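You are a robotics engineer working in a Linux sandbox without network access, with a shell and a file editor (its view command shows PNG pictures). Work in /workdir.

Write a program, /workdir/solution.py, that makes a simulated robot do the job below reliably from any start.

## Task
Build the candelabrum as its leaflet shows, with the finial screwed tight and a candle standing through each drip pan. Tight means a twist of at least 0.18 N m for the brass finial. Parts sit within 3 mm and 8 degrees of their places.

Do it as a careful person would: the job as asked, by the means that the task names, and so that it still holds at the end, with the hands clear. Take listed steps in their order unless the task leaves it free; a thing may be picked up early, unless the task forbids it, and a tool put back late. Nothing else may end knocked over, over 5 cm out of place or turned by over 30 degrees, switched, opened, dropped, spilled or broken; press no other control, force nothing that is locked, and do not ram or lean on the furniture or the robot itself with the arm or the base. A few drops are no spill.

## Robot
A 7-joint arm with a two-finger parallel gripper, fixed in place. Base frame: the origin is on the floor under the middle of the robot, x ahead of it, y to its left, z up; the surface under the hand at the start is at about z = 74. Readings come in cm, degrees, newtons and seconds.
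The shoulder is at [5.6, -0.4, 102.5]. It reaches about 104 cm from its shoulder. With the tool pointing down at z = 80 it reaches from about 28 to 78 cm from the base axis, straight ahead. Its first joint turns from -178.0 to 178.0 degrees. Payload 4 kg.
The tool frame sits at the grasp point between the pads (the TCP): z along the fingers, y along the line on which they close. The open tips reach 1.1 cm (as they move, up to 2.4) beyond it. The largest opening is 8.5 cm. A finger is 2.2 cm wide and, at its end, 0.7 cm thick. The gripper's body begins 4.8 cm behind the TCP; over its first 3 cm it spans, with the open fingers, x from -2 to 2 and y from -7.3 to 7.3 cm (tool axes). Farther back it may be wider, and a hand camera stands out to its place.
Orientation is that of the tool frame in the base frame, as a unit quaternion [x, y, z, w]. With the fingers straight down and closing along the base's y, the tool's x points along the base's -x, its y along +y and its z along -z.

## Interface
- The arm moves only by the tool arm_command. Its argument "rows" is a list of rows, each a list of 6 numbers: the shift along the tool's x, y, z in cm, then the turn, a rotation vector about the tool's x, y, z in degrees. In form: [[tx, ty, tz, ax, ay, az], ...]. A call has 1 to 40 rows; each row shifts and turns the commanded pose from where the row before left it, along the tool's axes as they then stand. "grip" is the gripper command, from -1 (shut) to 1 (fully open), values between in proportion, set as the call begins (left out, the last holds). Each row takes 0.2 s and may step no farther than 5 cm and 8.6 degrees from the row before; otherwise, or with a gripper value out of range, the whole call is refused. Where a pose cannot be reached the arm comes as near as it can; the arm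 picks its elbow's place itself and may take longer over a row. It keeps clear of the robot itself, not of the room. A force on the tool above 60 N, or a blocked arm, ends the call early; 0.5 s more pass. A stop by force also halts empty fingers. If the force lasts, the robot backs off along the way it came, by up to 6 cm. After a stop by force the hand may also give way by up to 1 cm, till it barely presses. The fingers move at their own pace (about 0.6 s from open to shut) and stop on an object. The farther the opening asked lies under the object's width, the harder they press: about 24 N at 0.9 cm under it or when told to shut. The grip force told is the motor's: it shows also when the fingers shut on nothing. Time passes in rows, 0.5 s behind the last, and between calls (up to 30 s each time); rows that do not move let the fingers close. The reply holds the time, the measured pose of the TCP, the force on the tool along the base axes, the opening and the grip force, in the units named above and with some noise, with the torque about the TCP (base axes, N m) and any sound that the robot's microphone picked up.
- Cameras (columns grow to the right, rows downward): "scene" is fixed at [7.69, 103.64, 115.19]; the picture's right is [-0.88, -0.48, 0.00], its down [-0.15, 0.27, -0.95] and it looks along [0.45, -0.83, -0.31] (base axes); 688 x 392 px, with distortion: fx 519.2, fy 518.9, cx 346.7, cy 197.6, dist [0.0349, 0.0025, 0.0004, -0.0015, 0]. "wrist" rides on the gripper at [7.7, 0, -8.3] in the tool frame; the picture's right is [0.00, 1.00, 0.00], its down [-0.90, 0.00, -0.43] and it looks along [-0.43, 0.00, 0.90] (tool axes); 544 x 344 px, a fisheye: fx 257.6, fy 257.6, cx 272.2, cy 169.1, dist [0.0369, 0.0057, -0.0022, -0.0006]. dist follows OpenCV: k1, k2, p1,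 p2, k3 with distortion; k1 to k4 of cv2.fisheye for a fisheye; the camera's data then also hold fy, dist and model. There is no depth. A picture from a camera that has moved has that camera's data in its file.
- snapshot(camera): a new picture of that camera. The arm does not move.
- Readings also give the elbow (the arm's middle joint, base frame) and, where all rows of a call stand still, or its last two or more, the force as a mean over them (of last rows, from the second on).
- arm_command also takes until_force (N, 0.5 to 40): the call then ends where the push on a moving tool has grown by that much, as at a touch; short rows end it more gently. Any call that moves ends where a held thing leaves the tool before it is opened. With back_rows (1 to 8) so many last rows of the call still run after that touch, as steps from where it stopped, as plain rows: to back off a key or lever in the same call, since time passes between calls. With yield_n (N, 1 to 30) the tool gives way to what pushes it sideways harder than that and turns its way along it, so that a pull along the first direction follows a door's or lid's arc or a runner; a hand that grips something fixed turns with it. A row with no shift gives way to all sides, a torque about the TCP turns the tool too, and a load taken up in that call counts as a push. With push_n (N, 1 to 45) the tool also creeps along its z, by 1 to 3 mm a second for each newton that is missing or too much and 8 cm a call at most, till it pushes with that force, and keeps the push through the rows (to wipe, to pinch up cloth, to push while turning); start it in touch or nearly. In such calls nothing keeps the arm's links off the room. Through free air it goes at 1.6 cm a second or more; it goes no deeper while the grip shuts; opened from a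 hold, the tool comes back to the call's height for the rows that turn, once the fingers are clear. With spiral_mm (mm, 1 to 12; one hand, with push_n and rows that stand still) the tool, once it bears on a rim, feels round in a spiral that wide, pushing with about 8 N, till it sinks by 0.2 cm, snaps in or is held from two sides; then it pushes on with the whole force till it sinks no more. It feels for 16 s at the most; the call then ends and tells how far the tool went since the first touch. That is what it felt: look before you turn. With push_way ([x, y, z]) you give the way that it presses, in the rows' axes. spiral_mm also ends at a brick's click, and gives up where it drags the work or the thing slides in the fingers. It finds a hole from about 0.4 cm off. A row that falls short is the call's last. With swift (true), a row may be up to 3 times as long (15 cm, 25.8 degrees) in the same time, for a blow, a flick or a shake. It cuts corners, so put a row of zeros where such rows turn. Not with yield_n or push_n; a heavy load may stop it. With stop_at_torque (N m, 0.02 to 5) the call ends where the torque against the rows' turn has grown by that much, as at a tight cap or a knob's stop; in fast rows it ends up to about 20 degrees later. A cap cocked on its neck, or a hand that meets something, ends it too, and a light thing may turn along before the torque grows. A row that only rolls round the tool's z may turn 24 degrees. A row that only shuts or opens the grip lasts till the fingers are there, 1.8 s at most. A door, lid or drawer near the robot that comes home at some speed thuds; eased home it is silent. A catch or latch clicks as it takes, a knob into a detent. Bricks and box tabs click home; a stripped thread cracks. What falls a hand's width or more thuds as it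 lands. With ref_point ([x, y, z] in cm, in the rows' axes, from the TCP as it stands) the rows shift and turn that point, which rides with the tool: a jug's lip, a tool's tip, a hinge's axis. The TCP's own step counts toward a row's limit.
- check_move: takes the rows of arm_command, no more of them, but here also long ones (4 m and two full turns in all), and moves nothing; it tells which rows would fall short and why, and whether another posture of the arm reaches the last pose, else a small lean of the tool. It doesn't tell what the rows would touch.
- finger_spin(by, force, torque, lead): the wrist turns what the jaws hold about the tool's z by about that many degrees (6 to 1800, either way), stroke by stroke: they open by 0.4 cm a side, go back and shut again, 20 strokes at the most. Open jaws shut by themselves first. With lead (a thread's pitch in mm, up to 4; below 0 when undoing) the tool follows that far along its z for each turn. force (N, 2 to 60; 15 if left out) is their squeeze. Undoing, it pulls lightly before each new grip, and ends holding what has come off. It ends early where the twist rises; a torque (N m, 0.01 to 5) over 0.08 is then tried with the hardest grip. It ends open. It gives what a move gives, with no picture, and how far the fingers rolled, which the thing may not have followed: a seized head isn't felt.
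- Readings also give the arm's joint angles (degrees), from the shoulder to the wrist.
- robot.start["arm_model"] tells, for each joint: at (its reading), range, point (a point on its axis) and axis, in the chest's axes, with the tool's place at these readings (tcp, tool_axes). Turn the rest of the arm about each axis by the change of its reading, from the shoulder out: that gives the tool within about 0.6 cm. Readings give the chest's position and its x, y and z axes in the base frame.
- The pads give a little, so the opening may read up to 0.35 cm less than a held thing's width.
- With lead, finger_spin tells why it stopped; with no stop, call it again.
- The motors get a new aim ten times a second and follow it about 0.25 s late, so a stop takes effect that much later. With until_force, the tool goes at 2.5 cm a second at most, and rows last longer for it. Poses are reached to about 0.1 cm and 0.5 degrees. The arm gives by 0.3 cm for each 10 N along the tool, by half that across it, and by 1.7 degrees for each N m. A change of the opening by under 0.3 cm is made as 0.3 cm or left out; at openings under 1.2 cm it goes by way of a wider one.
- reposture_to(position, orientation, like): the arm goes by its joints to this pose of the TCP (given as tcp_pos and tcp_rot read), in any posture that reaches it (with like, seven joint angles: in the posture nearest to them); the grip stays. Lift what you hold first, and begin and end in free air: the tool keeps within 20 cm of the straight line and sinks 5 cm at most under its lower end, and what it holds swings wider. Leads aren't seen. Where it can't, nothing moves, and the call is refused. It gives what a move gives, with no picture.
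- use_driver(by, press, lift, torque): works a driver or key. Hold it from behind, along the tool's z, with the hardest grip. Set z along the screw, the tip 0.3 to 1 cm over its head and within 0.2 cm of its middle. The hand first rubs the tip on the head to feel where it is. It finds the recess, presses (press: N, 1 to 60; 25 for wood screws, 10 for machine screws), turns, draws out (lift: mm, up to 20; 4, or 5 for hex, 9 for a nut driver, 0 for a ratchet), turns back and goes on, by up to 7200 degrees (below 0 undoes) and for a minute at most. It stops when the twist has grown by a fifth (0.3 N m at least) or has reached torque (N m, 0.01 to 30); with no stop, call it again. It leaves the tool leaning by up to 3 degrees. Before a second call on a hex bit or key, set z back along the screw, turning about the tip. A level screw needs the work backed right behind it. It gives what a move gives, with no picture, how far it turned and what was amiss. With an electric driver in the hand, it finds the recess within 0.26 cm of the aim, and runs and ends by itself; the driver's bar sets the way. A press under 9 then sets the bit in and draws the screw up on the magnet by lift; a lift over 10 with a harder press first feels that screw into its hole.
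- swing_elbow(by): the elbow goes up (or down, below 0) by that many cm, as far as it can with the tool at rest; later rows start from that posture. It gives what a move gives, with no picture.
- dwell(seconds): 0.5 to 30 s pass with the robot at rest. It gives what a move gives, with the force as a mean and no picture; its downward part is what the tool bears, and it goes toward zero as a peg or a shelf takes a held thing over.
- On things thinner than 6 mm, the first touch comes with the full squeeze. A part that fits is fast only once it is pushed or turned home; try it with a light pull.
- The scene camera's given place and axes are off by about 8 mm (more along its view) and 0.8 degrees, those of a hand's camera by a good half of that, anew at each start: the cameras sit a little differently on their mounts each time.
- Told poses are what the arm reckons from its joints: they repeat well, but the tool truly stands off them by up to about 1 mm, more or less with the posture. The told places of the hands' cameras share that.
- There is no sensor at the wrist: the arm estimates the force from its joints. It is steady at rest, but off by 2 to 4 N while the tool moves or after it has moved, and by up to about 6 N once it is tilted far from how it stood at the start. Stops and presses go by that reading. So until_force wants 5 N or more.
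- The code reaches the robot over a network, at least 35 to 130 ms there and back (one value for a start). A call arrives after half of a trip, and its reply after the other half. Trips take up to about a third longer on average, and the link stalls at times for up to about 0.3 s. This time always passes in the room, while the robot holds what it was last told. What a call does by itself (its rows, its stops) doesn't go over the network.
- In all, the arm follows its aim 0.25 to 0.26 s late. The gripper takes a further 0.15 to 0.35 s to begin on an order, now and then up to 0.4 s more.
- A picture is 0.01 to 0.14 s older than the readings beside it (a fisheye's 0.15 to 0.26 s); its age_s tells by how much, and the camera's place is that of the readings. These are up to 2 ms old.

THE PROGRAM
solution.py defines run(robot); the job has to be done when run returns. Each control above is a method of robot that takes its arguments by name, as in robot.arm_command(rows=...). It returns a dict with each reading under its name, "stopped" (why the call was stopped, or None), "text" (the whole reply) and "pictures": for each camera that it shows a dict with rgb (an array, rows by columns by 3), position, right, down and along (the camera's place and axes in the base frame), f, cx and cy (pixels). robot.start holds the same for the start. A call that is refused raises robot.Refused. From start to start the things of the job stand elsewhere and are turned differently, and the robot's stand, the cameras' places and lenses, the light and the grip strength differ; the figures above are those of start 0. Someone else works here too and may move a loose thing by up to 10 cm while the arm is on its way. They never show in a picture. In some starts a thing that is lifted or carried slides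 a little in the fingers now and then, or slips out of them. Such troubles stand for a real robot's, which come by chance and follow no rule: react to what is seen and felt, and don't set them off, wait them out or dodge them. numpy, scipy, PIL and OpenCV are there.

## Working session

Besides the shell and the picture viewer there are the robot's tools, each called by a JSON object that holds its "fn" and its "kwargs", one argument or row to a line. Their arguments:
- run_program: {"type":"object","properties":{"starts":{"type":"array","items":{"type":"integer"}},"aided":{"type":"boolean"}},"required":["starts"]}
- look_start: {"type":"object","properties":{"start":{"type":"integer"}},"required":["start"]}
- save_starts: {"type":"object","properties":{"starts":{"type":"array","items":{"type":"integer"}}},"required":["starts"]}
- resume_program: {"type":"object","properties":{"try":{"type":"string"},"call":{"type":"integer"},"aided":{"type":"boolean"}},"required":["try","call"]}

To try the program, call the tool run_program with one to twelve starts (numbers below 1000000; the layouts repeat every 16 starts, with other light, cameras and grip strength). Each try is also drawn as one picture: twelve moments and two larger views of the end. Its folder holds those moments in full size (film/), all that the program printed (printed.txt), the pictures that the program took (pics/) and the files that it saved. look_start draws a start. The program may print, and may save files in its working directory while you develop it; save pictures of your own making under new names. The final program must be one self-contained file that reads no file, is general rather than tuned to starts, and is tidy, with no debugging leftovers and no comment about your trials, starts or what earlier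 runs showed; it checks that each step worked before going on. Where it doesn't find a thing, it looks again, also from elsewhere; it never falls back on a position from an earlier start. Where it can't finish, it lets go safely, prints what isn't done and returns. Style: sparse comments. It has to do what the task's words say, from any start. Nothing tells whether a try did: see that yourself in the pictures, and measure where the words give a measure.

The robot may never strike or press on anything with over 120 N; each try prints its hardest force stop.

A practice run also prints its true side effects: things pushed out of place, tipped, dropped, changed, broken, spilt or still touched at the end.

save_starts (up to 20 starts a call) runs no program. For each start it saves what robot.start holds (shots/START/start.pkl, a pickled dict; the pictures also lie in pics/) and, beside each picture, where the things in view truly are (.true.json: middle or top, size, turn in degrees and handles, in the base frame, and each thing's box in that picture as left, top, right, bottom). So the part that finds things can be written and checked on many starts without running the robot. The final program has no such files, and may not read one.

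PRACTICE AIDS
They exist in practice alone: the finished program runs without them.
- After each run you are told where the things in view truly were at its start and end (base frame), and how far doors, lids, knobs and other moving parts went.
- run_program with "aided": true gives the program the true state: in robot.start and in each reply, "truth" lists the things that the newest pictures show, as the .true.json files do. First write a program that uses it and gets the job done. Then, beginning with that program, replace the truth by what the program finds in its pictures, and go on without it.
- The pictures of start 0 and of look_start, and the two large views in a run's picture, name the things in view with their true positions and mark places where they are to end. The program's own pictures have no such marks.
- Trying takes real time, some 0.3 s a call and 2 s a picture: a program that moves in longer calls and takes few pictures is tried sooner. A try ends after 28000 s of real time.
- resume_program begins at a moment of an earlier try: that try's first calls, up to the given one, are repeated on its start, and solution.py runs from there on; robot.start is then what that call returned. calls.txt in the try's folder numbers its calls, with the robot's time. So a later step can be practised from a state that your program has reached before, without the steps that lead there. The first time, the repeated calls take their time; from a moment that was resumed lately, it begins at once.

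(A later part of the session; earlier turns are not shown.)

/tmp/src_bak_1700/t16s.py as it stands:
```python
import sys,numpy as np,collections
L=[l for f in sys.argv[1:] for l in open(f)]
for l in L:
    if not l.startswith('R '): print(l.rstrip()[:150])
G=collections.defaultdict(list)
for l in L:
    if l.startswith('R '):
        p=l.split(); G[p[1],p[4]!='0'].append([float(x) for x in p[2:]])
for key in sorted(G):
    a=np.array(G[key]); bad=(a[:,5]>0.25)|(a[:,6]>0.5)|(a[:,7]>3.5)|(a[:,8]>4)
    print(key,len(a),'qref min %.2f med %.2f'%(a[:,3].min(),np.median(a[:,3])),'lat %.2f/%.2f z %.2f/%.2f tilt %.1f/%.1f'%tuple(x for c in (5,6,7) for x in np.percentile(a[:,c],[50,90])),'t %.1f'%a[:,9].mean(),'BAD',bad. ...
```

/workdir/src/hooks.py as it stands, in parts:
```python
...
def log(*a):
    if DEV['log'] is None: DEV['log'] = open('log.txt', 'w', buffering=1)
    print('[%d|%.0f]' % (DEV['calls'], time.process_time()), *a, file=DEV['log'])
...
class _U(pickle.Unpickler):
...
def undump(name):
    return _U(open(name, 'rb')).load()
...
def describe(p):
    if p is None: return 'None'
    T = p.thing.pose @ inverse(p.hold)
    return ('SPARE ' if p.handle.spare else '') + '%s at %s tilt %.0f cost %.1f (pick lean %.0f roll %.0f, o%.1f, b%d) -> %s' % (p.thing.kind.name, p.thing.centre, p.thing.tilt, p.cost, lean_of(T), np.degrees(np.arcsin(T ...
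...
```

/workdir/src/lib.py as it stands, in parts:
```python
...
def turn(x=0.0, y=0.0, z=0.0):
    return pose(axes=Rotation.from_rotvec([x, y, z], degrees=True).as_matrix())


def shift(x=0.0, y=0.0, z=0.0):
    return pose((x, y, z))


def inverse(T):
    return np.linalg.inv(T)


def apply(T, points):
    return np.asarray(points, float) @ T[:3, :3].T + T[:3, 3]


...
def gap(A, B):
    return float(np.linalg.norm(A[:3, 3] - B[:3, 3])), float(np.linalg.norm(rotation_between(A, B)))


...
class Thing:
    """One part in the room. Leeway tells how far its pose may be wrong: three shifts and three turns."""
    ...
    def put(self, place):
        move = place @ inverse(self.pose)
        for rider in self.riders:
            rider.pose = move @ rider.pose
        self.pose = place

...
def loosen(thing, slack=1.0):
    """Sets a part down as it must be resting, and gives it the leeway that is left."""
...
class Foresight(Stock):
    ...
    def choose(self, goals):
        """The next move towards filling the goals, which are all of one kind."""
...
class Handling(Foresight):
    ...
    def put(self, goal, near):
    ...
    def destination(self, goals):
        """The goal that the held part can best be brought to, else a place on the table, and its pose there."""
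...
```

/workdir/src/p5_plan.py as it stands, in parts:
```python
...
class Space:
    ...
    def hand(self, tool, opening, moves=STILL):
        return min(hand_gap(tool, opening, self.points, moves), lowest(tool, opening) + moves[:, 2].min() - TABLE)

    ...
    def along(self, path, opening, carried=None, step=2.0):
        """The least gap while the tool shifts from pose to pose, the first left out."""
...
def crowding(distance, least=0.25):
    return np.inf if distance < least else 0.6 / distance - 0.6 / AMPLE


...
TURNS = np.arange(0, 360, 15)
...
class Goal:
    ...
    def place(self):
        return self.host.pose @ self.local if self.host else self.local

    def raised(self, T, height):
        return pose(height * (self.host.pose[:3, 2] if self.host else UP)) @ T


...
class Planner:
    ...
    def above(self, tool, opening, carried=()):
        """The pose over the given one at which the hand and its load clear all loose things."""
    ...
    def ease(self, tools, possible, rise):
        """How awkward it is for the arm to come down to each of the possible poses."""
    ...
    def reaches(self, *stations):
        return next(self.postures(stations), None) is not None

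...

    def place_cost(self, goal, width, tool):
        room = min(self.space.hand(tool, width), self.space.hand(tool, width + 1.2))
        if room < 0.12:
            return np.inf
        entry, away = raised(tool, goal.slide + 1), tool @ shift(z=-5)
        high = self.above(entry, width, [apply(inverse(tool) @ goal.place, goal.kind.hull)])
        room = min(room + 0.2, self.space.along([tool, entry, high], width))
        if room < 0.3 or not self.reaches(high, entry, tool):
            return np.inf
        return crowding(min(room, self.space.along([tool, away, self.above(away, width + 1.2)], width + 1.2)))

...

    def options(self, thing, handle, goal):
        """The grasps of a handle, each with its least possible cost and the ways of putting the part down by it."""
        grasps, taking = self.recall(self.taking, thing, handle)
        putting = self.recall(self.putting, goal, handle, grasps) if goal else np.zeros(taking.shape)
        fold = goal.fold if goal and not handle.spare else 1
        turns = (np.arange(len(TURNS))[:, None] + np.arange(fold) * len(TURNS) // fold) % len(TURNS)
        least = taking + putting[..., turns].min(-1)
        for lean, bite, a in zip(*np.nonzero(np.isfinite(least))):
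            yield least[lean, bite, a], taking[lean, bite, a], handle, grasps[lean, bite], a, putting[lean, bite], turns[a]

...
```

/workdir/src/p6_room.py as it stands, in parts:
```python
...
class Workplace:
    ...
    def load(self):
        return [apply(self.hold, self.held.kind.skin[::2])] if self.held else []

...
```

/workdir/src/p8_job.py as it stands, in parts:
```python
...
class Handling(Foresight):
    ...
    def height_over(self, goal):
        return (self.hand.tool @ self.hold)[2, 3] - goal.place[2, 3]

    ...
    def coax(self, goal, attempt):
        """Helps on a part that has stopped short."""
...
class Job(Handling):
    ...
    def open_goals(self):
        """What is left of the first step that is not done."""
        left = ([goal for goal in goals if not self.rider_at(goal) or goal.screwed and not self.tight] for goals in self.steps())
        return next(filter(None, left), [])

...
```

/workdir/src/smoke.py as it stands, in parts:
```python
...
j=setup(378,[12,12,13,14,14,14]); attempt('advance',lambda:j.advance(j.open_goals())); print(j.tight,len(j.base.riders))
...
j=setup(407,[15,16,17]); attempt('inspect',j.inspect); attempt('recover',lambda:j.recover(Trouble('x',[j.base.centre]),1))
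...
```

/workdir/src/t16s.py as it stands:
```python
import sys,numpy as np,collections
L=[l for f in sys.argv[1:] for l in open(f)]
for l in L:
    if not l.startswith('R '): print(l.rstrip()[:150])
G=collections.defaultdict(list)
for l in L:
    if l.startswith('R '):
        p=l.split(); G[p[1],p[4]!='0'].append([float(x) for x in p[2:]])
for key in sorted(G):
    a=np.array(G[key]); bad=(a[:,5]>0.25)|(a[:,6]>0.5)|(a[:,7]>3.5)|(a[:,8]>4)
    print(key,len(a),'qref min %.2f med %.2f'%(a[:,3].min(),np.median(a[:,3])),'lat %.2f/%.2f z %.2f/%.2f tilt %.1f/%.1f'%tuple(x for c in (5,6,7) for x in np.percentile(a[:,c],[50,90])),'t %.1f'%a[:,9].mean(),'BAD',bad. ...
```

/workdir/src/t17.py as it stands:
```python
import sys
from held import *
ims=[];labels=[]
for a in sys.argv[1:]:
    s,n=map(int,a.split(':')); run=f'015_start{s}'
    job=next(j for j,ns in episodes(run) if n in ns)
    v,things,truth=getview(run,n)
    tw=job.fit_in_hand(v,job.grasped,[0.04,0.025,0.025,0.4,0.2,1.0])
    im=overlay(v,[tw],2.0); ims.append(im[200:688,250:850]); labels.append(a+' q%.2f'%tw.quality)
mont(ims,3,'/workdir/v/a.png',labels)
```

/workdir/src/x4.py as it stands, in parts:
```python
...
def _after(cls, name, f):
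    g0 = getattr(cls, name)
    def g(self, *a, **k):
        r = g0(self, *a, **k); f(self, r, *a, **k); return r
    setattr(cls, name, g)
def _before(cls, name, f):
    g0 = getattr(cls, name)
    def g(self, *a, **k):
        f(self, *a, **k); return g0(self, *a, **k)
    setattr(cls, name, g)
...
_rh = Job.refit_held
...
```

```bash
cd /workdir/src; cat p6_room.py p7_stock.py; cat hooks.py x4.py dv.sh lg.sh ../build.sh
```

```text
# ---------------------------------------------------------------- getting about

class Workplace:
    """What is known of the bench and the things on it, and how to get about and look."""

    def __init__(self, robot):
        self.hand = Hand(robot)
        self.arm = self.hand.kinematics
        self.bench = Bench.unknown()
        self.base = Thing(BASE)
        self.view = self.held = self.hold = self.grasped = self.handle = None
        self.things, self.way_out, self.shunned = [], [], []
        scene = robot.start['pictures']['scene']
        eye, along = np.array(scene['position']), np.array(scene['along'])
        self.middle = eye + along * (TABLE + 8 - eye[2]) / min(along[2], -0.1)

    def members(self, *without):
        return [member for thing in self.things for member in thing.group if member not in without]

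    def planner(self, without=None, besides=(), notes=None):
        things = [*self.members(without), *besides]
        tops = [apply(thing.pose, thing.kind.hull)[:, 2].max() for thing in things]
        ceiling = max([TABLE + 19.4, *tops]) + 2.5
        return Planner(self.arm, Space(self.bench, things), ceiling, {} if notes is None else notes, self.shunned)

    @property
    def load(self):
        return [apply(self.hold, self.held.kind.skin[::2])] if self.held else []

    def look(self):
        view = self.view = self.hand.look()
        if self.held:
            self.held.pose = view.tool @ self.hold
            view.load = Thing(self.held.kind, self.held.pose)
        return view

    def go(self, target, pace=2.5, **options):
        stopped = self.hand.move(target, pace, **options)
        if stopped:
            raise Trouble(f'the hand was stopped on its way: {stopped}')

    def route(self, planner, end, lift, stride):
        """Joint angles to pass so that the tool follows an arc over everything, or None if that is not clear."""
        arm, start, opening, load = self.arm, self.hand.joints, self.hand.opening, self.load
        a, b = (arm.tool_at(joints)[:3, 3] - arm.shoulder for joints in (start, end))
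        swept = (bearing(b) - bearing(a) + 180) % 360 - 180
        count = int(np.abs(end - start).max() / stride) + 1 + (lift > 0)
        way = [start]
        for t in np.arange(1, count) / count:
            out, up = (1 - t) * np.array([np.hypot(*a[:2]), a[2]]) + t * np.array([np.hypot(*b[:2]), b[2]])
            place = arm.shoulder + heading(bearing(a) + t * swept) * out + UP * (up + lift)
            joints = start + t * (end - start)
            for _ in range(3):
                joints = arm.bend(joints, place)
                place = place + UP * max(planner.ceiling + lift - lowest(arm.tool_at(joints), opening, load), 0)
            way.append(joints)
        way.append(end)
        return way[1:] if all(planner.clear(*leg, opening, load) for leg in zip(way, way[1:])) else None

    def withdraw(self):
        while self.way_out:
            self.go(self.way_out.pop(0), 1.0)

    def rise(self, planner):
        self.withdraw()
        high = planner.above(self.hand.tool, self.hand.opening, self.load)
        if gap(high, self.hand.tool)[0] > 0.5:
            self.go(high)

    def travel(self, stations):
        """Rises over everything and goes to the first station, in a posture that suits the others too."""
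        planner = self.planner()
        self.rise(planner)
        for posture in itertools.islice(planner.postures(stations, self.hand.joints), 4):
            for end in self.arm.refine([posture], stations[0]):
                ways = (self.route(planner, end, *style) for style in ((0, 80), (2, 50), (6, 35), (12, 25), (20, 18)))
                way = next(filter(None, ways), [])
                try:
                    stopped = next(filter(None, map(self.hand.swing, way)), None)
                except Refusal:
                    continue
                if stopped:
                    raise Trouble(f'the arm was stopped on its way: {stopped}')
                if way:
                    return
        raise Refusal('there is no clear way to a pose')

    def lookout(self, turned, out, height, pitch):
        way = heading(bearing(self.middle - self.arm.shoulder) + turned)
        axes = axes_from(way * np.sin(np.radians(pitch)) - UP * np.cos(np.radians(pitch)), way)
        return pose(self.arm.shoulder * [1, 1, 0] + way * out + UP * (TABLE + height), axes)

    def view_from(self, tools):
        views = []
        for tool in tools:
            try:
                self.travel([tool])
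            except Refusal:
                continue
            views.append(self.look())
        return views

    def views_of(self, point, sides=(-70, 0, 70)):
        """Close views of a place from several sides."""
        planner, tools = self.planner(), []
        opening, load = self.hand.opening, self.load
        way = bearing(point - self.arm.shoulder)
        for side in sides:
            options = []
            for pitch, swing, extra in itertools.product((0, 12, 24, 36, 48, 60), (0, -15, 15, -30, 30), (0, 8)):
                aside = heading(way + side * 0.5 + swing)
                frame = pose(axes=axes_from(aside * np.sin(np.radians(pitch)) - UP * np.cos(np.radians(pitch)), aside)) @ turn(z=-side * 0.5)
                ray = frame[:3, :3] @ CAMERA[:3, :3] @ (0, -0.1, 1)
                rise = planner.ceiling + 0.5 + extra - lowest(frame, opening, load) + apply(frame, CAMERA[:3, 3])[2] - point[2]
                tool = pose(point + ray * rise / ray[2] - apply(frame, CAMERA[:3, 3])) @ frame
                options.append((abs(swing) / 15 + abs(pitch - 12 - abs(side) / 3) / 20 + extra / 5, tool))
            costs = self.arm.postures([tool for _, tool in options])[1].min(1) + [cost for cost, _ in options]
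            ranked = (options[k][1] for k in np.argsort(costs) if np.isfinite(costs[k]))
            tools += itertools.islice((tool for tool in ranked if planner.space.hand(tool, opening) > 2.5), 1)
        return self.view_from(sorted(tools, key=lambda tool: gap(tool, tools[0])[1],
                                     reverse=bool(tools) and gap(tools[-1], self.hand.tool)[1] < gap(tools[0], self.hand.tool)[1]))

    def sweep(self, offset=0):
        inner = [self.lookout(turned + offset, 40, 32, 15) for turned in (-52, -26, 0, 26, 52)]
        outer = [self.lookout(turned + offset, 62, 33, 35) for turned in (42, 21, 0, -21, -42)]
        order = 1 if np.cross(self.middle - self.arm.shoulder, self.hand.tool[:3, 3] - self.arm.shoulder)[2] < 0 else -1
        return self.view_from(inner[::order] + outer[::order])


# ---------------------------------------------------------------- keeping track of the parts

KIT = {BASE: 1, RACK: 1, STEM: 1, CROWN: 1, CANDLE: 4, HUB: 1, PAN: 4, ARM: 4, FINIAL: 1}
GOOD, POOR = 0.5, 0.33


class Stock(Workplace):
    """Knows where every part is, and notices when one is no longer there."""

    disorders = (TIDY,)

    def lacking(self, kind):
        if kind is BASE:
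            return int(self.base.quality < POOR)
        return KIT[kind] - sum(thing.kind is kind for thing in [*self.members(), self.held] if thing)

    def complete(self):
        return not any(self.lacking(kind) for kind in KIT)

    def others(self, thing):
        return [other for other in self.things if other is not thing]

    def forget(self, thing):
        thing.quality = 0.0
        if thing is not self.base:
            self.things = self.others(thing)

    def check(self, views):
        """Forgets the things that do not show where they were, and returns those places."""
        leads = []
        for thing in list(self.things):
            near = [view for view in views if view.shows(thing) and np.linalg.norm(view.eye - thing.centre) < 45]
            twin = thing.copy(thing.pose)
            refit(twin, sorted(near, key=lambda view: np.linalg.norm(view.eye - thing.centre))[:4], self.others(thing), 0.3, (3, 2))
            if not any(len(edges.local) > 0.5 * edges.whole for edges in twin.matches):
                continue
            if twin.quality < POOR:
                self.forget(thing)
                leads.append(thing.centre)
            elif twin.quality > GOOD and (len(near) > 2 or np.linalg.norm(twin.centre - thing.centre) > 0.3):
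                thing.put(twin.pose)
        return leads

    def watch(self):
        view = self.look()
        leads = self.check([view])
        if leads:
            raise Trouble('something is no longer where it was', leads)
        return view

    def discover(self, kind, views, middle, reach, disorders):
        """Adds what the views show of the lacking parts of a kind; returns the places of doubtful matches."""
        like = self.base if kind is BASE else Thing(kind)
        while self.lacking(kind):
            found = [thing for disorder in disorders
                     for thing in find(like, views, self.others(like), self.bench, middle, reach, self.lacking(kind), disorder)]
            found.sort(key=lambda thing: -thing.quality)
            if not found or found[0].quality < GOOD:
                return [thing.centre for thing in found[:self.lacking(kind)] if thing.quality > 0.2]
            if kind is BASE:
                self.base.put(found[0].pose)
                self.base.quality = found[0].quality
                self.things = [self.base, *self.others(self.base)]
            for thing in found:
                if self.lacking(kind) and thing.quality >= GOOD and (kind is RACK or not overlaps(thing, self.things)):
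                    self.things.append(thing)
        return []

    def review(self, views, middle, reach):
        """Brings what is known up to date with the views; returns the places that want a closer look."""
        before = self.check(views)
        known = [thing for thing in self.things if thing.quality]
        leads = [place for kind in KIT for place in self.discover(kind, views, middle, reach, (TIDY,) if kind in FIXTURES else self.disorders)]
        if FALLEN in self.disorders:
            leads += [place for kind in KIT if kind not in FIXTURES for place in self.discover(kind, views, middle, reach, (PERCHED,))]
        self.bench.survey_clutter([thing for thing in self.things if thing not in known])
        return before + leads

    def survey(self, offset):
        views = self.sweep(offset)
        if self.hand.wood is None:
            self.hand.wood = np.median([view.wood for view in views], axis=0)
        for view in views:
            view.wood = self.hand.wood
        self.bench = Bench(views, self.middle)
        self.bench.survey_clutter(self.things)
        if not self.things:
            views = views + self.meet_base(views)
            self.bench.survey_clutter(self.things)
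        return self.review(views, self.middle, 75)

    def meet_base(self, views):
        """Finds the base and, by close views of it, the camera's true place."""
        for guess in find(self.base, views, [], self.bench, self.middle, 50)[:2]:
            close = self.views_of(guess.centre + 4 * UP)
            for base in find(self.base, close, [], self.bench, guess.centre, 16)[:1]:
                calibrate(self.hand.lens, base, close, [])
                seen = [view for view in views if refit(base.copy(base.pose), [view], [], 0.3, (3, 2)) > POOR]
                if calibrate(self.hand.lens, base, close + seen, []) > 0.62:
                    self.base, self.things, base.quality = base, [base], quality(base)
                    return close
        self.hand.lens.error = np.eye(4)
        raise Trouble('the marble base was not found')

    def take_stock(self, leads=(), sweeps=2):
        """Looks till every part is accounted for: first at the given places, then all over the bench."""
        leads = list(leads)
        for sweep in range(sweeps + 1):
            visited = []
            while leads and len(visited) < 6 and not self.complete():
                place = leads.pop(0)
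                if all(np.linalg.norm((place - other)[:2]) > 6 for other in visited):
                    visited.append(place)
                    leads += self.review(self.views_of(place), place, 30)
            if self.complete() or sweep == sweeps:
                break
            leads = self.survey(13 * sweep)
        self.disorders = (TIDY, FALLEN)

    def free_spots(self, planner, near, count=3):
        """Bare places on the table within easy reach."""
        cells = self.bench.cells[::2, ::2].reshape(-1, 3)
        out = np.linalg.norm((cells - self.arm.shoulder)[:, :2], axis=1)
        cells = cells[(out > 36) & (out < 68) & self.bench.inside(cells, 8)]
        room = cKDTree(planner.space.points[:, :2]).query(cells[:, :2])[0]
        room = np.minimum(room, np.linalg.norm((cells - self.base.centre)[:, :2], axis=1) - 14)
        merit = np.minimum(room, 13) - np.linalg.norm(cells - near, axis=1) / 12 - 2 * ~self.bench.inside(cells, 14)
        merit -= np.abs(np.linalg.norm((cells - self.arm.shoulder)[:, :2], axis=1) - 55) / 8
        spots = []
        for k in np.argsort(-merit):
            if len(spots) < count and room[k] > 4 and all(np.linalg.norm(cells[k] - spot) > 10 for spot in spots):
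                spots.append(cells[k])
        return spots


# ================================================================ DEV HOOKS
import pickle, time, copyreg, traceback, sys
np.set_printoptions(precision=2, suppress=True, linewidth=200)
KINDS = {k.name: k for k in (BASE, STEM, HUB, ARM, CROWN, FINIAL, PAN, CANDLE, RACK)}
DEV = dict(calls=0, views=[], log=None, robot=None, nview=0)
def log(*a):
    if DEV['log'] is None: DEV['log'] = open('log.txt', 'w', buffering=1)
    print('[%d|%.0f]' % (DEV['calls'], time.process_time()), *a, file=DEV['log'])
class _P(pickle.Pickler):
    def persistent_id(self, o):
        if isinstance(o, Kind): return ('kind', o.name)
        if isinstance(o, Shape):
            for k in KINDS.values():
                if k.shape is o: return ('shape', k.name)
        if isinstance(o, Spy): return ('robot', '')
        if isinstance(o, Handle): return ('handle', next((k.name, h.index(o)) for k, h in HANDLES.items() if o in h))
        if isinstance(o, Edges): return ('none', '')
        if isinstance(o, View) and self.light: return ('view', o.path) if hasattr(o, 'path') else ('none', '')
        if type(o).__name__ in CLASSES and isinstance(o, type): return None
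        if isinstance(o, type) and o.__name__ in CLASSES: return ('class', o.__name__)
CLASSES = ('Job', 'Workplace', 'Hand', 'Thing', 'Lens', 'View', 'Bench', 'Kinematics', 'Goal', 'Plan', 'Stock', 'Foresight', 'Handling')
class _U(pickle.Unpickler):
    def persistent_load(self, p):
        return {'kind': lambda: KINDS[p[1]], 'shape': lambda: KINDS[p[1]].shape, 'robot': lambda: DEV['robot'], 'none': lambda: None, 'view': lambda: undump(p[1])[0], 'handle': lambda: HANDLES[KINDS[p[1][0]]][p[1][1]], 'class': lambda: globals()[p[1]]}[p[0]]()
def dump(o, name, light=True):
    with open(name, 'wb') as f:
        p = _P(f); p.light = light; p.dump(o)
def undump(name):
    return _U(open(name, 'rb')).load()
def _lens_state(self):
    return {k: v for k, v in self.__dict__.items() if k not in ('rays', 'masks')}
def _lens_set(self, s):
    self.__init__(dict(f=s['focal'][0], fy=s['focal'][1], cx=s['centre'][0], cy=s['centre'][1], dist=s['dist'], model='fisheye' if s['fisheye'] else '', rgb=np.zeros(tuple(s['size'][::-1]) + (1,), np.uint8)))
    self.error = s['error']
Lens.__getstate__, Lens.__setstate__ = _lens_state, _lens_set
View.__getstate__ = lambda self: {**self.__dict__, 'maps': {}}
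Hand.__getstate__ = lambda self: {**self.__dict__, 'reading': {k: v for k, v in self.reading.items() if k != 'pictures'}}
class Spy:
    def __init__(self, robot):
        self.r, self.start, self.Refused = robot, robot.start, robot.Refused
    def __getattr__(self, name):
        def call(**a):
            try: r = getattr(self.r, name)(**a)
            except self.Refused as e:
                log('REFUSED', name, e); raise
            DEV['calls'] += 1
            if name == 'snapshot':
                DEV['truth'] = r.get('truth'); return r
            b = {k: (len(v) if k == 'rows' else v) for k, v in a.items() if k not in ('position', 'orientation', 'like')}
            if name != 'dwell' or a['seconds'] > 0.5:
                log('   ', name[:6], b, 't%.0f' % r['time'], np.array(r['tcp_pos']), 'F', np.array(r['force']), 'M', np.array(r['wrist_torque']), 'o', r['opening'], 'g', r['grasp_force'], r['stopped'] or '',
                    '|'.join(l for l in r['text'].split('\n') if l.split(':')[0] not in ('time', 'tcp_pos', 'tcp_rot', 'force', 'wrist_torque', 'opening', 'grasp_force', 'joint angles', 'elbow', 'chest position', 'chest axes') and not l.startswith('joints allow'))[:400],
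                    np.round(r['joint angles']) if name == 'reposture_to' else '')
            return r
        return call
def wrap(cls, name, show=None):
    f = getattr(cls, name)
    def g(self, *a, **k):
        if show is None: log('>', name, *[getattr(getattr(x, 'kind', None), 'name', '') for x in a])
        r = f(self, *a, **k)
        if show: show(self, r, *a, **k)
        return r
    setattr(cls, name, g)
def lean_of(T): return angle_between(T[:3, 2], -UP) * np.sign(T[2, 0] + 1e-6)
def describe(p):
    if p is None: return 'None'
    T = p.thing.pose @ inverse(p.hold)
    return ('SPARE ' if p.handle.spare else '') + '%s at %s tilt %.0f cost %.1f (pick lean %.0f roll %.0f, o%.1f, b%d) -> %s' % (p.thing.kind.name, p.thing.centre, p.thing.tilt, p.cost, lean_of(T), np.degrees(np.arcsin(T[2, 1])), p.opening - p.handle.width, p.back, 'GOAL' if p.goal.host else 'park %s tilt %.0f' % (p.goal.place[:3, 3], angle_between(p.goal.place[:3, 2], UP)))
def flush_view(job):
    if DEV.get('view') is not None:
        v = DEV['view']
        dump((v, [(m.kind, m.pose) for m in job.members()] + ([(job.held.kind, v.load.pose)] if job.held and v.load else []), DEV.get('truth')), 'view_%03d.pkl' % DEV['nview'], light=False)
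def _look(job, v):
    DEV['nview'] += 1; DEV['view'] = v; v.path = os.path.abspath('view_%03d.pkl' % DEV['nview']); log('  look', DEV['nview']); flush_view(job)
wrap(Workplace, 'look', _look)
def _refit(job, q, thing, *a, **k):
    log('  refit', thing.kind.name, 'q %.2f' % q, thing.pose[:3, 3], 'yaw %.1f tilt %.1f' % (bearing(thing.pose[:3, 0]), thing.tilt)); flush_view(job)
def _refit_held(job, q, view):
    log('  held q %.2f' % q, 'grip pt', apply(job.hold, job.handle.centre), 'axis', job.hold[:3, 2], 'x', job.hold[:3, 0], 'world', job.held.pose[:3, 3], 'tilt %.1f' % job.held.tilt); flush_view(job)
if 'DEVRUN' in globals():
    wrap(Job, 'plan', lambda job, p, *a: log('PLAN', describe(p)))
    wrap(Job, 'refit', _refit)
    wrap(Job, 'refit_held', _refit_held)
def checkpoint(job, *extra):
    log('CHECKPOINT', DEV['calls']); dump((job, extra), 'state_%d.pkl' % DEV['calls'])
def resume(robot, path):
    job, extra = undump(path); job.hand.reading = robot.start
    for v in job.bench.views: v.lens, v.wood = job.hand.lens, job.hand.wood
    DEV['calls'] = int(path.split('_')[-1][:-4])
    return job, extra
def list_things(job):
    for t in job.things: log('  thing', t.kind.name, t.centre, 'tilt %.0f' % t.tilt, 'q %.2f' % getattr(t, 'quality', 0))
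    log('  lens', job.hand.lens.error[:3, 3], rotation_between(np.eye(4), job.hand.lens.error))

# ---- dev run
def tr(thing):
    best = None
    for t in DEV.get('truth') or []:
        d = np.array(t.get('centre', [0, 0, 0])) - apply(thing.pose, thing.shape.middle + [0, 0, 0.2 * (thing.kind is CANDLE)])
        if thing.kind.name.split()[-1] in t['name'] and (best is None or np.linalg.norm(d) < np.linalg.norm(best)): best = d; tt = t.get('tilt')
    return '' if best is None else 'true %s %s' % (tt, best)
def _after(cls, name, f):
    g0 = getattr(cls, name)
    def g(self, *a, **k):
        r = g0(self, *a, **k); f(self, r, *a, **k); return r
    setattr(cls, name, g)
def _before(cls, name, f):
    g0 = getattr(cls, name)
    def g(self, *a, **k):
        f(self, *a, **k); return g0(self, *a, **k)
    setattr(cls, name, g)
_after(Job, 'choose', lambda job, p, *a: log('PLAN', describe(p)))
_rh = Job.refit_held
def _rh2(job, view):
    g = job.grasped; q = _rh(job, view)
    d = inverse(g) @ job.hold; c = job.handle.centre
    log('  held q %.2f' % q, 'SLID' if job.grasped is not g else '', 'd', apply(job.hold, c) - apply(g, c), rotation_between(g, job.hold), 'tilt %.1f' % job.held.tilt, tr(job.held)); flush_view(job)
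    return q
Job.refit_held = _rh2
_before(Job, 'advance', lambda job, goals: checkpoint(job))
_before(Job, 'put', lambda job, goal, near: (log('PUT', goal.kind.name, goal.place[:3, 3], 'lean %.0f' % lean_of(near @ inverse(job.hold))), checkpoint(job)))
_after(Job, 'lower', lambda job, r, goal: log('LOWERED h %.2f' % job.height_over(goal)))
_before(Job, 'coax', lambda job, goal: log('COAX'))
_after(Job, 'coax', lambda job, r, goal: log('COAXED h %.2f' % job.height_over(goal)))
_after(Job, 'sight', lambda job, r, goal: (log('  sight base', job.base.pose[:3, 3], 'yaw %.1f' % bearing(job.base.pose[:3, 0]), 'q %.2f' % quality(job.base), 'goal', goal.place[:3, 3]), flush_view(job)))
_quality = quality
def quality(thing):
    q = _quality(thing); DEV.setdefault('qs', []).append((q, thing.pose[:3, 3].copy(), thing.tilt)); del DEV['qs'][:-2]
    return q
_after(Job, 'seen_at', lambda job, r, goal, views: log('  seen', goal.kind.name, r and '%.2f' % r, *['(q %.2f off %s tilt %.1f)' % (q, p - goal.place[:3, 3], t) for q, p, t in DEV['qs']]))
_after(Job, 'seated', lambda job, r, goal, views: (log('SEATED' if r else 'NOT SEATED', goal.kind.name), flush_view(job)))
_after(Job, 'take_stock', lambda job, r, *a, **k: (log('STOCK lacking', [k.name for k in KIT if job.lacking(k)]), flush_view(job)))
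_before(Job, 'survey', lambda job, o: log('SURVEY', o))
_after(Job, 'check', lambda job, r, views: r and log('  GONE', r))
_after(Job, 'pick', lambda job, r, p: log('PICKED moved', inverse(job.hold)[:3, 3] - inverse(p.hold)[:3, 3], 'open %.2f' % job.hand.opening))
def _recover(job, trouble, n):
    log('TROUBLE', trouble, trouble.leads)
    DEV['troubles'] = DEV.get('troubles', 0) + 1
    if DEV['troubles'] > MAX_TROUBLES: raise SystemExit
_before(Job, 'recover', _recover)
START = int(os.getcwd().split('start')[-1]) if 'start' in os.getcwd() else -1
if START in globals().get('INJECT', ()):
    _aim = Job.aim; rng = np.random.default_rng(START); ERR = {}
    def aim(job, goal, height, near):
        T = _aim(job, goal, height, near); n = len(job.base.riders)
        if not goal.host or DEV.get('troubles', 0) > DEV.setdefault(('t', n), DEV.get('troubles', 0)): return T
        if n not in ERR:
            way = heading(rng.uniform(0, 360))
            ERR[n] = (way * 0.3, 0 * UP) if goal.kind is not ARM and goal.kind is not HUB or n % 2 == START // 2 % 2 else (0 * UP, way * 3.5 if goal.kind is ARM else 9 * UP)
            log('INJECT', ERR[n])
        return pose(ERR[n][0]) @ spun(T, ERR[n][1], apply(T @ job.hold, (0, 0, -PEG * (goal.kind is ARM))))
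    Job.aim = aim
def _torque(job, r, goal):
    hand = job.hand; out = []
    if not job.tight: return
    for a in (-8, 4, 4): hand.follow([hand.tool @ turn(z=a)])
    hand.do('dwell', seconds=0.6); m0 = hand.reading['wrist_torque'][2]
    hand.grip(0)
    for k in range(8):
        hand.do('arm_command', rows=[[0, 0, 0, 0, 0, 0.5]]); hand.do('dwell', seconds=0.6); out.append(hand.reading['wrist_torque'][2] - m0)
        if abs(out[-1]) > 0.3: break
    hand.grip(4.2); log('TORQUES', np.array(out))
if globals().get('MEASURE'): _after(Job, 'screw', _torque)
def run(robot):
    DEV['robot'] = spy = Spy(robot)
    try:
        if RESUME:
            job, _ = resume(spy, RESUME)
            job.view = job.hand.look()
            job.recover = lambda t, g: job.__dict__.pop('recover')
        else:
            job = Job(spy)
        job.build()
        log('DONE')
    except (Exception, SystemExit):
        log(traceback.format_exc())
    print('riders', len(job.base.riders), 'troubles', DEV.get('troubles', 0) - 1, 'cpu %.0f' % time.process_time(), 'rss', __import__('resource').getrusage(0).ru_maxrss // 1024)
#!/bin/bash
# dv.sh MAX_TROUBLES [state file] [python settings]
cd /workdir/src; echo -e "\nMAX_TROUBLES=$1; RESUME='$2'; $3" > /tmp/cfg.py; ../build.sh lib.py; ../build.sh ../solution.py hooks.py /tmp/cfg.py x4.py; python -m py_compile ../solution.py && echo built; python -m pyflakes lib.py 2>/dev/null
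#!/bin/bash
# lg.sh RUN [pattern to drop]
grep -v "  look\|CHECKP\|LOWER h" /workdir/runs/$1/log.txt | awk '!/^\[[0-9|]*\]     (repost|arm_co)/ || /stopped|click|sound|thud|left the/' | sed -E 's/: the force on the tool changed by as much as was asked.*/ FORCE/; s/  +/ /g' | grep -v "${2:-XXXX}" | cut -c1-${W:-170}
#!/bin/bash
# usage: build.sh out [extra files]
cd /workdir/src; out=$1; shift
cat $(ls p[0-9]*_*.py | sort -t_ -k1.2,1.2 -k1.3,1.3 | python -c "
import sys,re
n=[l.strip() for l in sys.stdin]
print(' '.join(sorted(n,key=lambda f:re.match(r'p(\d+)',f).group(1).ljust(2,'0'))))") "$@" > $out
```

```bash
cd /workdir/src; cat smoke.py; echo ------; cat t16.py; echo -----; cat t16r.sh; echo ----; cat t12.py; cat show.py
```

```text
import sys,os; sys.path.insert(0,'/workdir/src'); os.makedirs('/tmp/sm',exist_ok=True); os.chdir('/tmp/sm')
exec(compile(open('/workdir/solution.py').read(),'sol','exec'))
checkpoint=lambda *a: None
R='/workdir/runs/013_start14'
class Fake:
    class Refused(Exception): pass
    def __init__(s,job,views): s.job,s.views=job,views; s.r=dict(job.hand.reading,stopped=None); s.start=s.r; s.n=0
    def set(s,T): s.r=dict(s.r,tcp_pos=T[:3,3],tcp_rot=Rotation.from_matrix(T[:3,:3]).as_quat(),stopped=None)
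    def arm_command(s,rows,grip=None,**k):
        T=pose(s.r['tcp_pos'],Rotation.from_quat(s.r['tcp_rot']).as_matrix())
        for r in rows:
            assert np.linalg.norm(r[:3])<5 and np.linalg.norm(r[3:])<8.6
            T=T@shift(*r[:3])@turn(*r[3:])
        s.set(T)
        if grip is not None: s.r.update(opening=max((grip+1)*4.25,2.76),grasp_force=20*(grip<-.5))
        return s.r
    def reposture_to(s,position,orientation,like): s.r=dict(s.r,tcp_pos=position,tcp_rot=orientation,**{'joint angles':like}); return s.r
    def dwell(s,seconds): return dict(s.r,stopped=None)
    def finger_spin(s,**k): s.r=dict(s.r,opening=4.2,grasp_force=0); return dict(s.r,stopped='the twist at the wrist rose to the torque asked for')
def setup(n,views):
    job,_=undump(f'{R}/state_{n}.pkl'); job.grasped=job.hold
    for v in job.bench.views: v.lens,v.wood=job.hand.lens,job.hand.wood
    f=Fake(job,views); job.hand.robot=Spy(f); it=itertools.cycle(views)
    def look():
        v=undump(f'{R}/view_{next(it):03d}.pkl')[0]; v.load=None; return v
    job.hand.look=look; return job
def attempt(name,f):
    try: print(name,f())
    except Trouble as t: print(name,'Trouble',t)
j=setup(378,[12,12,13,14,14,14]); attempt('advance',lambda:j.advance(j.open_goals())); print(j.tight,len(j.base.riders))
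j.tight=False; attempt('advance2',lambda:j.advance(j.open_goals()))
attempt('unscrew',lambda:j.unscrew(j.open_goals()[0] if j.open_goals() else list(j.steps())[4][0]))
attempt('retire',j.retire)
j=setup(407,[15,16,17]); attempt('inspect',j.inspect); attempt('recover',lambda:j.recover(Trouble('x',[j.base.centre]),1))
j=setup(585,[52,53,54]); j.tight=True; attempt('coax',lambda:j.coax(j.open_goals()[0])); attempt('candle',lambda:j.advance(j.open_goals()))
------
# in-hand fit under simulated slides: python t16.py part nparts
import sys,time
from held import *
if len(sys.argv)>3: exec(open(sys.argv[3]).read())
part,parts=int(sys.argv[1]),int(sys.argv[2]); idx=0
FOOT={ARM:(0,0,-PEG)}
for s in (1,2,3,4,5,7,8,14):
    run=f'015_start{s}'
    for job,ns in episodes(run):
        idx+=1
        if idx%parts!=part or not ns: continue
        k=job.held.kind; n=ns[0]
        v,things,truth=getview(run,n); v.load=None
        P=v.tool@job.hold; e0,t=err(k,P,truth)
        real=t is not None and 0.28<np.linalg.norm(e0)<4 or (s,n) in ((1,38),(5,30))
        g0=job.grasped; rng=np.random.default_rng(idx)
        ref=job.fit_in_hand(v,g0,[0.04,0.025,0.025,0.4,0.2,1.0]); H=inverse(v.tool)@ref.pose
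        c=apply(H,job.handle.centre); ax=H[:3,:3]@job.handle.frame[:3,2]
        for trial in range(1 if real else 3):
            job.grasped=g0
            if trial:
                a=rng.uniform(0,2*np.pi); r=rng.uniform(0.1,0.7)
                job.grasped=shift(r*np.cos(a),0,r*np.sin(a))@spun(spun(H,(0,rng.uniform(-9,9),0),c),ax*rng.uniform(-10,10),c)
            job.hold=job.grasped; v.load=Thing(k,v.tool@job.hold); t0=time.time()
            q=Handling.refit_held(job,v); W=v.tool@job.hold
            if real:
                e,t=err(k,W,truth); print('REAL',s,n,k.name,'q %.2f'%q,e,'tilt %.1f/%d'%(angle_between(W[:3,2],UP),t['tilt']),'yaw %.1f/%d'%(bearing(W[:3,0]),t['yaw'])); continue
            d=apply(W,FOOT.get(k,(0,0,0)))-apply(ref.pose,FOOT.get(k,(0,0,0)))
            yaw=abs((bearing((inverse(ref.pose)@W)[:3,0])+45)%90-45) if k in (ARM,HUB) else 0
            print('R',k.name.replace(' ','_')+'*'*job.handle.spare,s,n,trial,'%.2f %.2f %.2f %.2f %.1f %.1f %.1f'%(ref.quality,q,np.hypot(*d[:2]),abs(d[2]),angle_between(W[:3,2],ref.pose[:3,2]),yaw,time.time()-t0),flush=True)
-----
export OMP_NUM_THREADS=1 OPENBLAS_NUM_THREADS=1; (timeout 570 python t16.py 0 2 $1 > /tmp/o0 2>&1 & timeout 570 python t16.py 1 2 $1 > /tmp/o1 2>&1; wait); python t16s.py /tmp/o0 /tmp/o1 | cut -c1-${W:-170}
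----
import sys,time
exec(compile(open('/workdir/src/lib.py').read()+open('/workdir/src/hooks.py').read(),'lib','exec'))
def simulate(s, only=None):
    job=undump(f'/tmp/job{s}.pkl'); T0=time.process_time(); moves=0
    for t in job.things: t.kind in FIXTURES or loosen(t)
    for goals in job.steps():
        n=0
        while not all(map(job.filled,goals)):
            t0=time.process_time(); todo=[g for g in goals if not job.filled(g)]
            try: p=job.choose(todo)
            except Trouble as e:
                dump((job,todo),f'/tmp/stuck{s}_{goals[0].kind.name[:3]}.pkl')
                print(s,'TROUBLE',[(t.centre,round(t.tilt)) for t in job.things if t.kind is goals[0].kind],e,'%.0fs'%(time.process_time()-t0),flush=True)
                for g in todo:
                    job.base.riders.append(Thing(g.kind,g.place))
                job.things=[t for t in job.things if t.kind is not goals[0].kind]
                break
            moves+=1; dt=time.process_time()-t0
            if p.cost>6.5 or (not p.goal.host and (p.thing.kind is not FINIAL or p.handle.spare or p.goal.place[2,2]<.9)) or dt>6: print(s,describe(p),'%.0fs'%dt,flush=True)
            if p.goal.host:
                job.things.remove(p.thing); job.base.riders.append(Thing(p.goal.kind,p.goal.place))
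            else:
                p.thing.put(p.goal.place); n+=1
                if n>6: print('LOOP'); return
    print(s,'moves',moves,'cpu %.0f'%(time.process_time()-T0),flush=True)
if __name__=='__main__':
    for s in map(int,sys.argv[1:]): simulate(s)
import sys,importlib.util,numpy as np,cv2
sys.path.insert(0,'/workdir/src')
from mont import mont
src=open('/workdir/src/lib.py').read()+open('/workdir/src/hooks.py').read()
exec(compile(src,'lib','exec'))
exec(open('/workdir/src/dev.py').read().split('np.set_printoptions(precision=2,suppress=True,linewidth=160)')[1])
def getview(run,n):
    v,th,truth=undump(f'/workdir/runs/{run}/view_{n:03d}.pkl'); things=[Thing(k,p) for k,p in th]
    load=v.load; v.load=None
    return v,things,truth
if __name__=='__main__':
    scale=float(sys.argv[1]); cols=int(sys.argv[2]); ims=[]; labels=[]
    for a in sys.argv[3:]:
        run,ns=a.split(':')
        for n in map(int,ns.split(',')):
            v,things,_=getview(run,n); ims.append(overlay(v,things,scale) if things else cv2.resize(v.rgb[:,:,::-1],None,fx=scale,fy=scale)); labels.append(f'{run}:{n}')
    mont(ims,cols,'/workdir/v/a.png',labels)
```

```bash
cd /workdir/src; python - <<'E'
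import re
s=open('x4.py').read()
s=s.replace("""    g = job.grasped; q = _rh(job, view)
    d = inverse(g) @ job.hold; c = job.handle.centre
    log('  held q %.2f' % q, 'SLID' if job.grasped is not g else '', 'd',""","""    g = job.grasped; q = _rh(job, view); c = job.handle.centre
    log('  held q %.2f' % q, 'SLID' if np.linalg.norm(apply(job.hold, c) - apply(g, c)) > 0.2 or gap(g, job.hold)[1] > 3 else '', 'd',""")
s=s.replace("_before(Job, 'coax', lambda job, goal: log('COAX'))\n_after(Job, 'coax', lambda job, r, goal: log('COAXED h %.2f' % job.height_over(goal)))",
"_after(Job, 'urge', lambda job, r, goal, means: log('COAXED', means.__name__, 'h %.2f' % job.height_over(goal)))")
open('x4.py','w').write(s)
s=open('hooks.py').read()
s=s.replace("def undump(name):\n    return _U(open(name, 'rb')).load()","""def undump(name):
    o = _U(open(name, 'rb')).load()
    if isinstance(o, tuple) and type(o[0]).__name__ == 'Job': o[0].__dict__.setdefault('shunned', [])
    if type(o).__name__ == 'Job': o.__dict__.setdefault('shunned', [])
    return o""")
open('hooks.py','w').write(s)
for f in ('t16.py','t17.py'):
    s=open(f).read(); s=s.replace(",[0.04,0.025,0.025,0.4,0.2,1.0])",")"); open(f,'w').write(s)
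s=open('smoke.py').read().replace("j.coax(j.open_goals()[0])","j.coax(j.open_goals()[0],1)"); open('smoke.py','w').write(s)
E
./dv.sh 12 "" ""; timeout 550 python smoke.py 2>&1 | tail -20
```

```text
built
advance Trouble the finial does not go home
False 7
advance2 None
unscrew Trouble the finial does not screw down
retire None
inspect Trouble the finished piece does not look right
recover None
coax None
candle Trouble the candle does not sit right
```

```bash
cd /workdir/src; bash t16r.sh
```

```text
REAL 1 46 arm q 0.81 [ 0.05 -0.05  0.04] tilt 1.1/1 yaw 92.5/93
REAL 3 45 arm q 0.72 [-0.08 -0.09 -0.05] tilt 2.5/3 yaw 83.7/84
REAL 4 157 candle q 0.52 [ 0.07 -0.22 -0.  ] tilt 4.2/4 yaw 30.5/-45
REAL 5 30 arm q 0.35 [-0.11 -0.12 -0.11] tilt 84.9/85 yaw -29.8/-26
REAL 7 50 arm q 0.50 [-0.07 -0.11 -0.65] tilt 0.3/1 yaw 44.6/45
REAL 1 38 arm q 0.79 [-0.02 -0.01  0.01] tilt 1.2/2 yaw 178.1/178
REAL 4 139 drip pan q 0.56 [-0.1  -0.12 -0.15] tilt 5.2/2 yaw 60.4/-45
('arm', False) 27 qref min 0.50 med 0.74 lat 0.00/0.00 z 0.00/0.00 tilt 0.0/0.0 t 0.6 BAD 0 []
('arm', True) 54 qref min 0.50 med 0.74 lat 0.05/0.45 z 0.04/0.17 tilt 0.6/1.6 t 0.9 BAD 9 ['14:45', '2:42', '5:49', '8:72', '8:78']
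('arm*', False) 2 qref min 0.69 med 0.71 lat 0.00/0.00 z 0.00/0.00 tilt 0.0/0.0 t 0.6 BAD 0 []
('arm*', True) 4 qref min 0.69 med 0.71 lat 0.04/0.16 z 0.11/0.19 tilt 1.5/2.4 t 0.6 BAD 0 []
('candle', False) 15 qref min 0.38 med 0.61 lat 0.00/0.24 z 0.00/0.02 tilt 0.0/1.1 t 0.5 BAD 2 ['14:106', '3:111']
('candle', True) 30 qref min 0.38 med 0.61 lat 0.08/0.44 z 0.20/0.33 tilt 0.9/2.7 t 0.6 BAD 7 ['14:124', '3:105', '3:111', '4:163', '7:125']
('crown', False) 6 qref min 0.49 med 0.55 lat 0.00/0.05 z 0.00/0.04 tilt 0.0/1.5 t 0.9 BAD 0 []
('crown', True) 12 qref min 0.49 med 0.55 lat 0.10/0.22 z 0.08/0.15 tilt 1.0/3.8 t 0.9 BAD 2 ['3:62']
('drip_pan', False) 16 qref min 0.37 med 0.59 lat 0.00/0.12 z 0.00/0.11 tilt 0.0/3.3 t 0.9 BAD 2 ['3:93', '3:99']
('drip_pan', True) 32 qref min 0.37 med 0.59 lat 0.06/0.15 z 0.08/0.16 tilt 1.4/4.8 t 1.0 BAD 7 ['14:100', '14:83', '3:99', '7:26']
('finial', False) 12 qref min 0.58 med 0.69 lat 0.00/0.00 z 0.00/0.01 tilt 0.0/1.1 t 0.5 BAD 0 []
('finial', True) 24 qref min 0.58 med 0.69 lat 0.07/0.18 z 0.12/0.31 tilt 2.2/4.6 t 0.5 BAD 5 ['14:58', '14:64', '4:105', '4:111', '7:67']
('finial*', False) 1 qref min 0.61 med 0.61 lat 0.00/0.00 z 0.00/0.00 tilt 0.0/0.0 t 0.4 BAD 0 []
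('finial*', True) 2 qref min 0.61 med 0.61 lat 0.07/0.09 z 0.09/0.10 tilt 1.6/2.2 t 0.4 BAD 0 []
('hub', False) 8 qref min 0.74 med 0.81 lat 0.00/0.00 z 0.00/0.00 tilt 0.0/0.0 t 0.2 BAD 0 []
('hub', True) 16 qref min 0.74 med 0.81 lat 0.07/0.21 z 0.08/0.11 tilt 1.4/4.2 t 0.9 BAD 3 ['3:22', '4:21', '7:21']
('stem', False) 8 qref min 0.69 med 0.76 lat 0.00/0.03 z 0.00/0.02 tilt 0.0/0.3 t 0.7 BAD 0 []
('stem', True) 16 qref min 0.69 med 0.76 lat 0.08/0.12 z 0.04/0.11 tilt 0.6/1.2 t 0.7 BAD 0 []
```

```bash
cd /workdir/src; ls ../runs/015_start8/state_* | sed 's/.*state_//' | sort -n | tr '\n' ' '; W=200 ./lg.sh 015_start8 | tail -40; cat > /tmp/c8.py <<'E'
import sys,time
exec(compile(open('/workdir/src/lib.py').read()+open('/workdir/src/hooks.py').read(),'lib','exec'))
job,_=undump('/workdir/runs/015_start8/state_403.pkl')
for t in job.things: print(t.kind.name,t.centre,round(t.tilt))
print(job.held)
t0=time.time(); p=job.choose(job.open_goals()); print(describe(p),time.time()-t0)
E
python /tmp/c8.py
```

```text
85.pkl 99.pkl 116.pkl 135.pkl 153.pkl 171.pkl 189.pkl 207.pkl 225.pkl 243.pkl 261.pkl 277.pkl 298.pkl 312.pkl 332.pkl 346.pkl 366.pkl 382.pkl 403.pkl 418.pkl [351|70] sight base [66.41 14.6 73.99] yaw -14.8 q 0.77 goal [65.95 12.73 88.19]
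[354|71] held q 0.49 d [-0.02 0.04 -0.01] [-0.01 0.13 0.02] tilt 0.3 true 1 [ 0.12 -0.01 0.18]
[354|71] sight base [66.36 14.61 73.99] yaw -14.9 q 0.71 goal [65.91 12.75 88.19]
[360|71] arm_co {'rows': 23, 'until_force': 7} t706 [63.56 5.08 91.62] F [ 0.4 -0.8 0.8] M [0.05 0.07 0.05] o 2.89 g 44.0 stopped in row 20 FORCE
[360|71] LOWERED h -0.10
[362|71] held q 0.47 d [-0.02 0.04 -0.01] [0. 0.14 0. ] tilt 0.2 true 0 [0.15 0.04 0.18]
[366|71] seen arm -0.02 (q 0.60 off [-0.01 -0.09 -0.02] tilt 2.7) (q 0.29 off [ 0.01 -0.04 0.69] tilt 2.1)
[366|71] SEATED arm
[366|74] PLAN arm at [45.58 35.13 75.51] tilt 85 cost 4.6 (pick lean -35 roll -0, o1.6, b5) -> GOAL
[382|75] PICKED moved [-0.01 0.01 -0.02] open 2.89
[382|75] PUT arm [64.48 15.05 88.19] lean 50
[388|75] held q 0.66 d [-0.04 0.06 -0.02] [-0.37 0.14 0.31] tilt 0.0 true 0 [-0.01 0.12 0.12]
[388|75] sight base [66.29 14.47 74. ] yaw -14.8 q 0.72 goal [64.49 14.96 88.19]
[391|75] held q 0.66 d [-0.03 0.06 -0.02] [-0.19 0.03 0.18] tilt 0.1 true 0 [-0.08 0.1 0.08]
[391|76] sight base [66.3 14.46 74. ] yaw -15.4 q 0.68 goal [64.53 14.96 88.2 ]
[397|76] arm_co {'rows': 23, 'until_force': 7} t765 [55.9 15.6 91.33] F [1. 0.6 0.2] M [-0.11 0.12 0.18] o 2.89 g 44.0 stopped in row 21 FORCE
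[397|76] LOWERED h -0.09
[399|76] held q 0.58 d [-0.04 0.06 -0.02] [-0.41 0.19 0.39] tilt 0.4 true 1 [-0. 0.09 0.12]
[403|76] seen arm -0.04 (q 0.68 off [ 0.01 0.01 -0.04] tilt 1.7) (q 0.39 off [-0.04 -0.02 0.62] tilt 2.1)
[403|76] SEATED arm
[403|80] PLAN SPARE candle at [53.05 29.67 81.22] tilt 0 cost 4.4 (pick lean 90 roll 0, o1.6, b5) -> park [40.28 -3.35 75.02] tilt 90
[418|81] PICKED moved [ 0.02 -0. 0.02] open 2.04
[418|81] TROUBLE there is no place to put the candle down []
[418|81] STOCK lacking []
[418|82] TROUBLE there is no place to put the candle down []
[418|82] Traceback (most recent call last):
 File "solution.py", line 2357, in run
 job.build()
 ~~~~~~~~~^^
 File "solution.py", line 2151, in build
 self.recover(trouble, setbacks)
 ~~~~~~~~~~~~^^^^^^^^^^^^^^^^^^^
 File "solution.py", line 2294, in g
 f(self, *a, **k); return g0(self, *a, **k)
 ~^^^^^^^^^^^^^^^
 File "solution.py", line 2323, in _recover
 if DEV['troubles'] > MAX_TROUBLES: raise SystemExit
 ^^^^^^^^^^^^^^^^
SystemExit

marble base [66.25 14.51 75.99] 0
rack [61.36 38.43 74.98] 0
crown [80.94  3.5  76.6 ] 0
candle [58.71 30.06 81.21] 0
candle [65.04 30.62 81.19] 0
candle [71.   31.2  81.18] 2
candle [53.05 29.67 81.22] 0
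drip pan [ 58.01 -21.44  75.19] 0
drip pan [ 74.05 -17.39  75.19] 0
drip pan [ 48.71 -16.32  75.2 ] 0
drip pan [59.47 -8.46 75.2 ] 0
finial [64.98  0.86 75.37] 90
arm [53.19 25.14 75.58] 75
None
SPARE candle at [53.05 29.67 81.22] tilt 0 cost 4.4 (pick lean 90 roll 0, o1.6, b5) -> park [40.28 -3.35 75.02] tilt 90 5.691098213195801
```

```bash
cd /workdir/src; python - <<'E'
s=open('p5_plan.py').read()
old=s[s.index("    def place_cost("):s.index("    def options(")]
new='''    def place_cost(self, goal, width, tool, grace=0.0):
        room = min(self.space.hand(tool, width), self.space.hand(tool, width + 1.2)) + grace
        if room < 0.12:
            return np.inf
        entry, away = raised(tool, goal.slide + 1), tool @ shift(z=-5)
        high = self.above(entry, width, [apply(inverse(tool) @ goal.place, goal.kind.hull)])
        room = min(room + 0.2, self.space.along([tool, entry, high], width) + grace)
        if room < 0.3 or not self.reaches(high, entry, tool):
            return np.inf
        return crowding(min(room, self.space.along([tool, away, self.above(away, width + 1.2)], width + 1.2) + grace))

    def placing(self, goal, width, hold, joints):
        """The best pose at a goal for a part that is held, with its cost."""
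        places = np.array([goal.place @ turn(z=a) for a in TURNS[::len(TURNS) // goal.fold]])
        tools = raised(places @ inverse(hold), 0 if goal.host else 0.3)
        postures, awkward = self.kinematics.postures(tools)
        costs = self.ease(tools, ~(goal.screwed & (tools[:, 2, 2] > -0.99)), goal.slide + 2)
        costs += np.min(np.abs(postures - joints).max(-1) / 150 + np.isinf(awkward) * 9, axis=1)
        best = (np.inf, None)
        for k in np.argsort(costs):
            if costs[k] < best[0]:
                best = min(best, (costs[k] + self.place_cost(goal, width, tools[k], 0.1), places[k]), key=cost_of)
        return best

'''
open('p5_plan.py','w').write(s.replace(old,new))
E
./dv.sh 12 "" ""
cat > t18.py <<'E'
# offline play from a state: python t18.py state.pkl [nmoves]
import sys,time
exec(compile(open('/workdir/src/lib.py').read()+open('/workdir/src/hooks.py').read(),'lib','exec'))
def play(job,n=8):
    for k in range(n):
        goals=job.open_goals()
        if not goals: break
        t0=time.process_time()
        if job.held:
            goal,near=job.destination([]); print('dest',goal.place[:3,3],'%.0fs'%(time.process_time()-t0)); job.held.pose=near; job.things.append(job.held); job.held=None; continue
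        try: p=job.choose(goals)
        except Trouble as e: print('TROUBLE',e,'%.0fs'%(time.process_time()-t0)); break
        print(describe(p),'%.0fs'%(time.process_time()-t0),flush=True)
        if p.goal.host:
            job.things.remove(p.thing); job.base.riders.append(Thing(p.goal.kind,p.goal.place)); job.tight|=p.goal.screwed
        else: p.thing.put(p.goal.place); loosen(p.thing)
if __name__=='__main__':
    job,_=undump(sys.argv[1])
    if len(sys.argv)>3:
        for t in job.things: print(t.kind.name,t.centre,round(t.tilt),'q %.2f'%t.quality)
    play(job,int(sys.argv[2]))
E
python t18.py ../runs/015_start8/state_403.pkl 20;  python t18.py ../runs/015_start2/state_278.pkl 5 v
```

```text
built
SPARE candle at [53.05 29.67 81.22] tilt 0 cost 4.4 (pick lean 90 roll 0, o1.6, b5) -> park [40.28 -3.35 75.02] tilt 90 7s
candle at [58.71 30.06 81.21] tilt 0 cost 4.6 (pick lean 50 roll 0, o1.6, b5) -> park [44.17 57.3  75.02] tilt 90 6s
TROUBLE there is no way to grasp the arm 3s
marble base [64.5   1.89 75.97] 0 q 0.75
rack [43.69 34.86 74.99] 0 q 0.75
crown [ 48.94 -18.66  76.6 ] 0 q 0.69
candle [48.12 27.5  81.21] 1 q 0.82
candle [42.23 26.39 81.21] 0 q 0.81
candle [36.32 25.28 81.22] 0 q 0.77
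candle [54.03 28.56 81.2 ] 0 q 0.76
drip pan [ 70.23 -31.01  75.19] 0 q 0.70
drip pan [ 32.1  -23.86  75.2 ] 0 q 0.65
drip pan [40.91  5.08 75.2 ] 0 q 0.65
drip pan [ 63.04 -14.42  75.2 ] 0 q 0.56
arm [24.04 38.08 75.67] 69 q 0.78
finial [ 53.49 -11.33  75.41] 83 q 0.77
arm [73.36 -1.72 75.48] 82 q 0.72
arm at [24.04 38.08 75.67] tilt 69 cost 1.8 (pick lean -29 roll -0, o1.6, b5) -> GOAL 4s
TROUBLE there is no way to grasp the arm 3s
```

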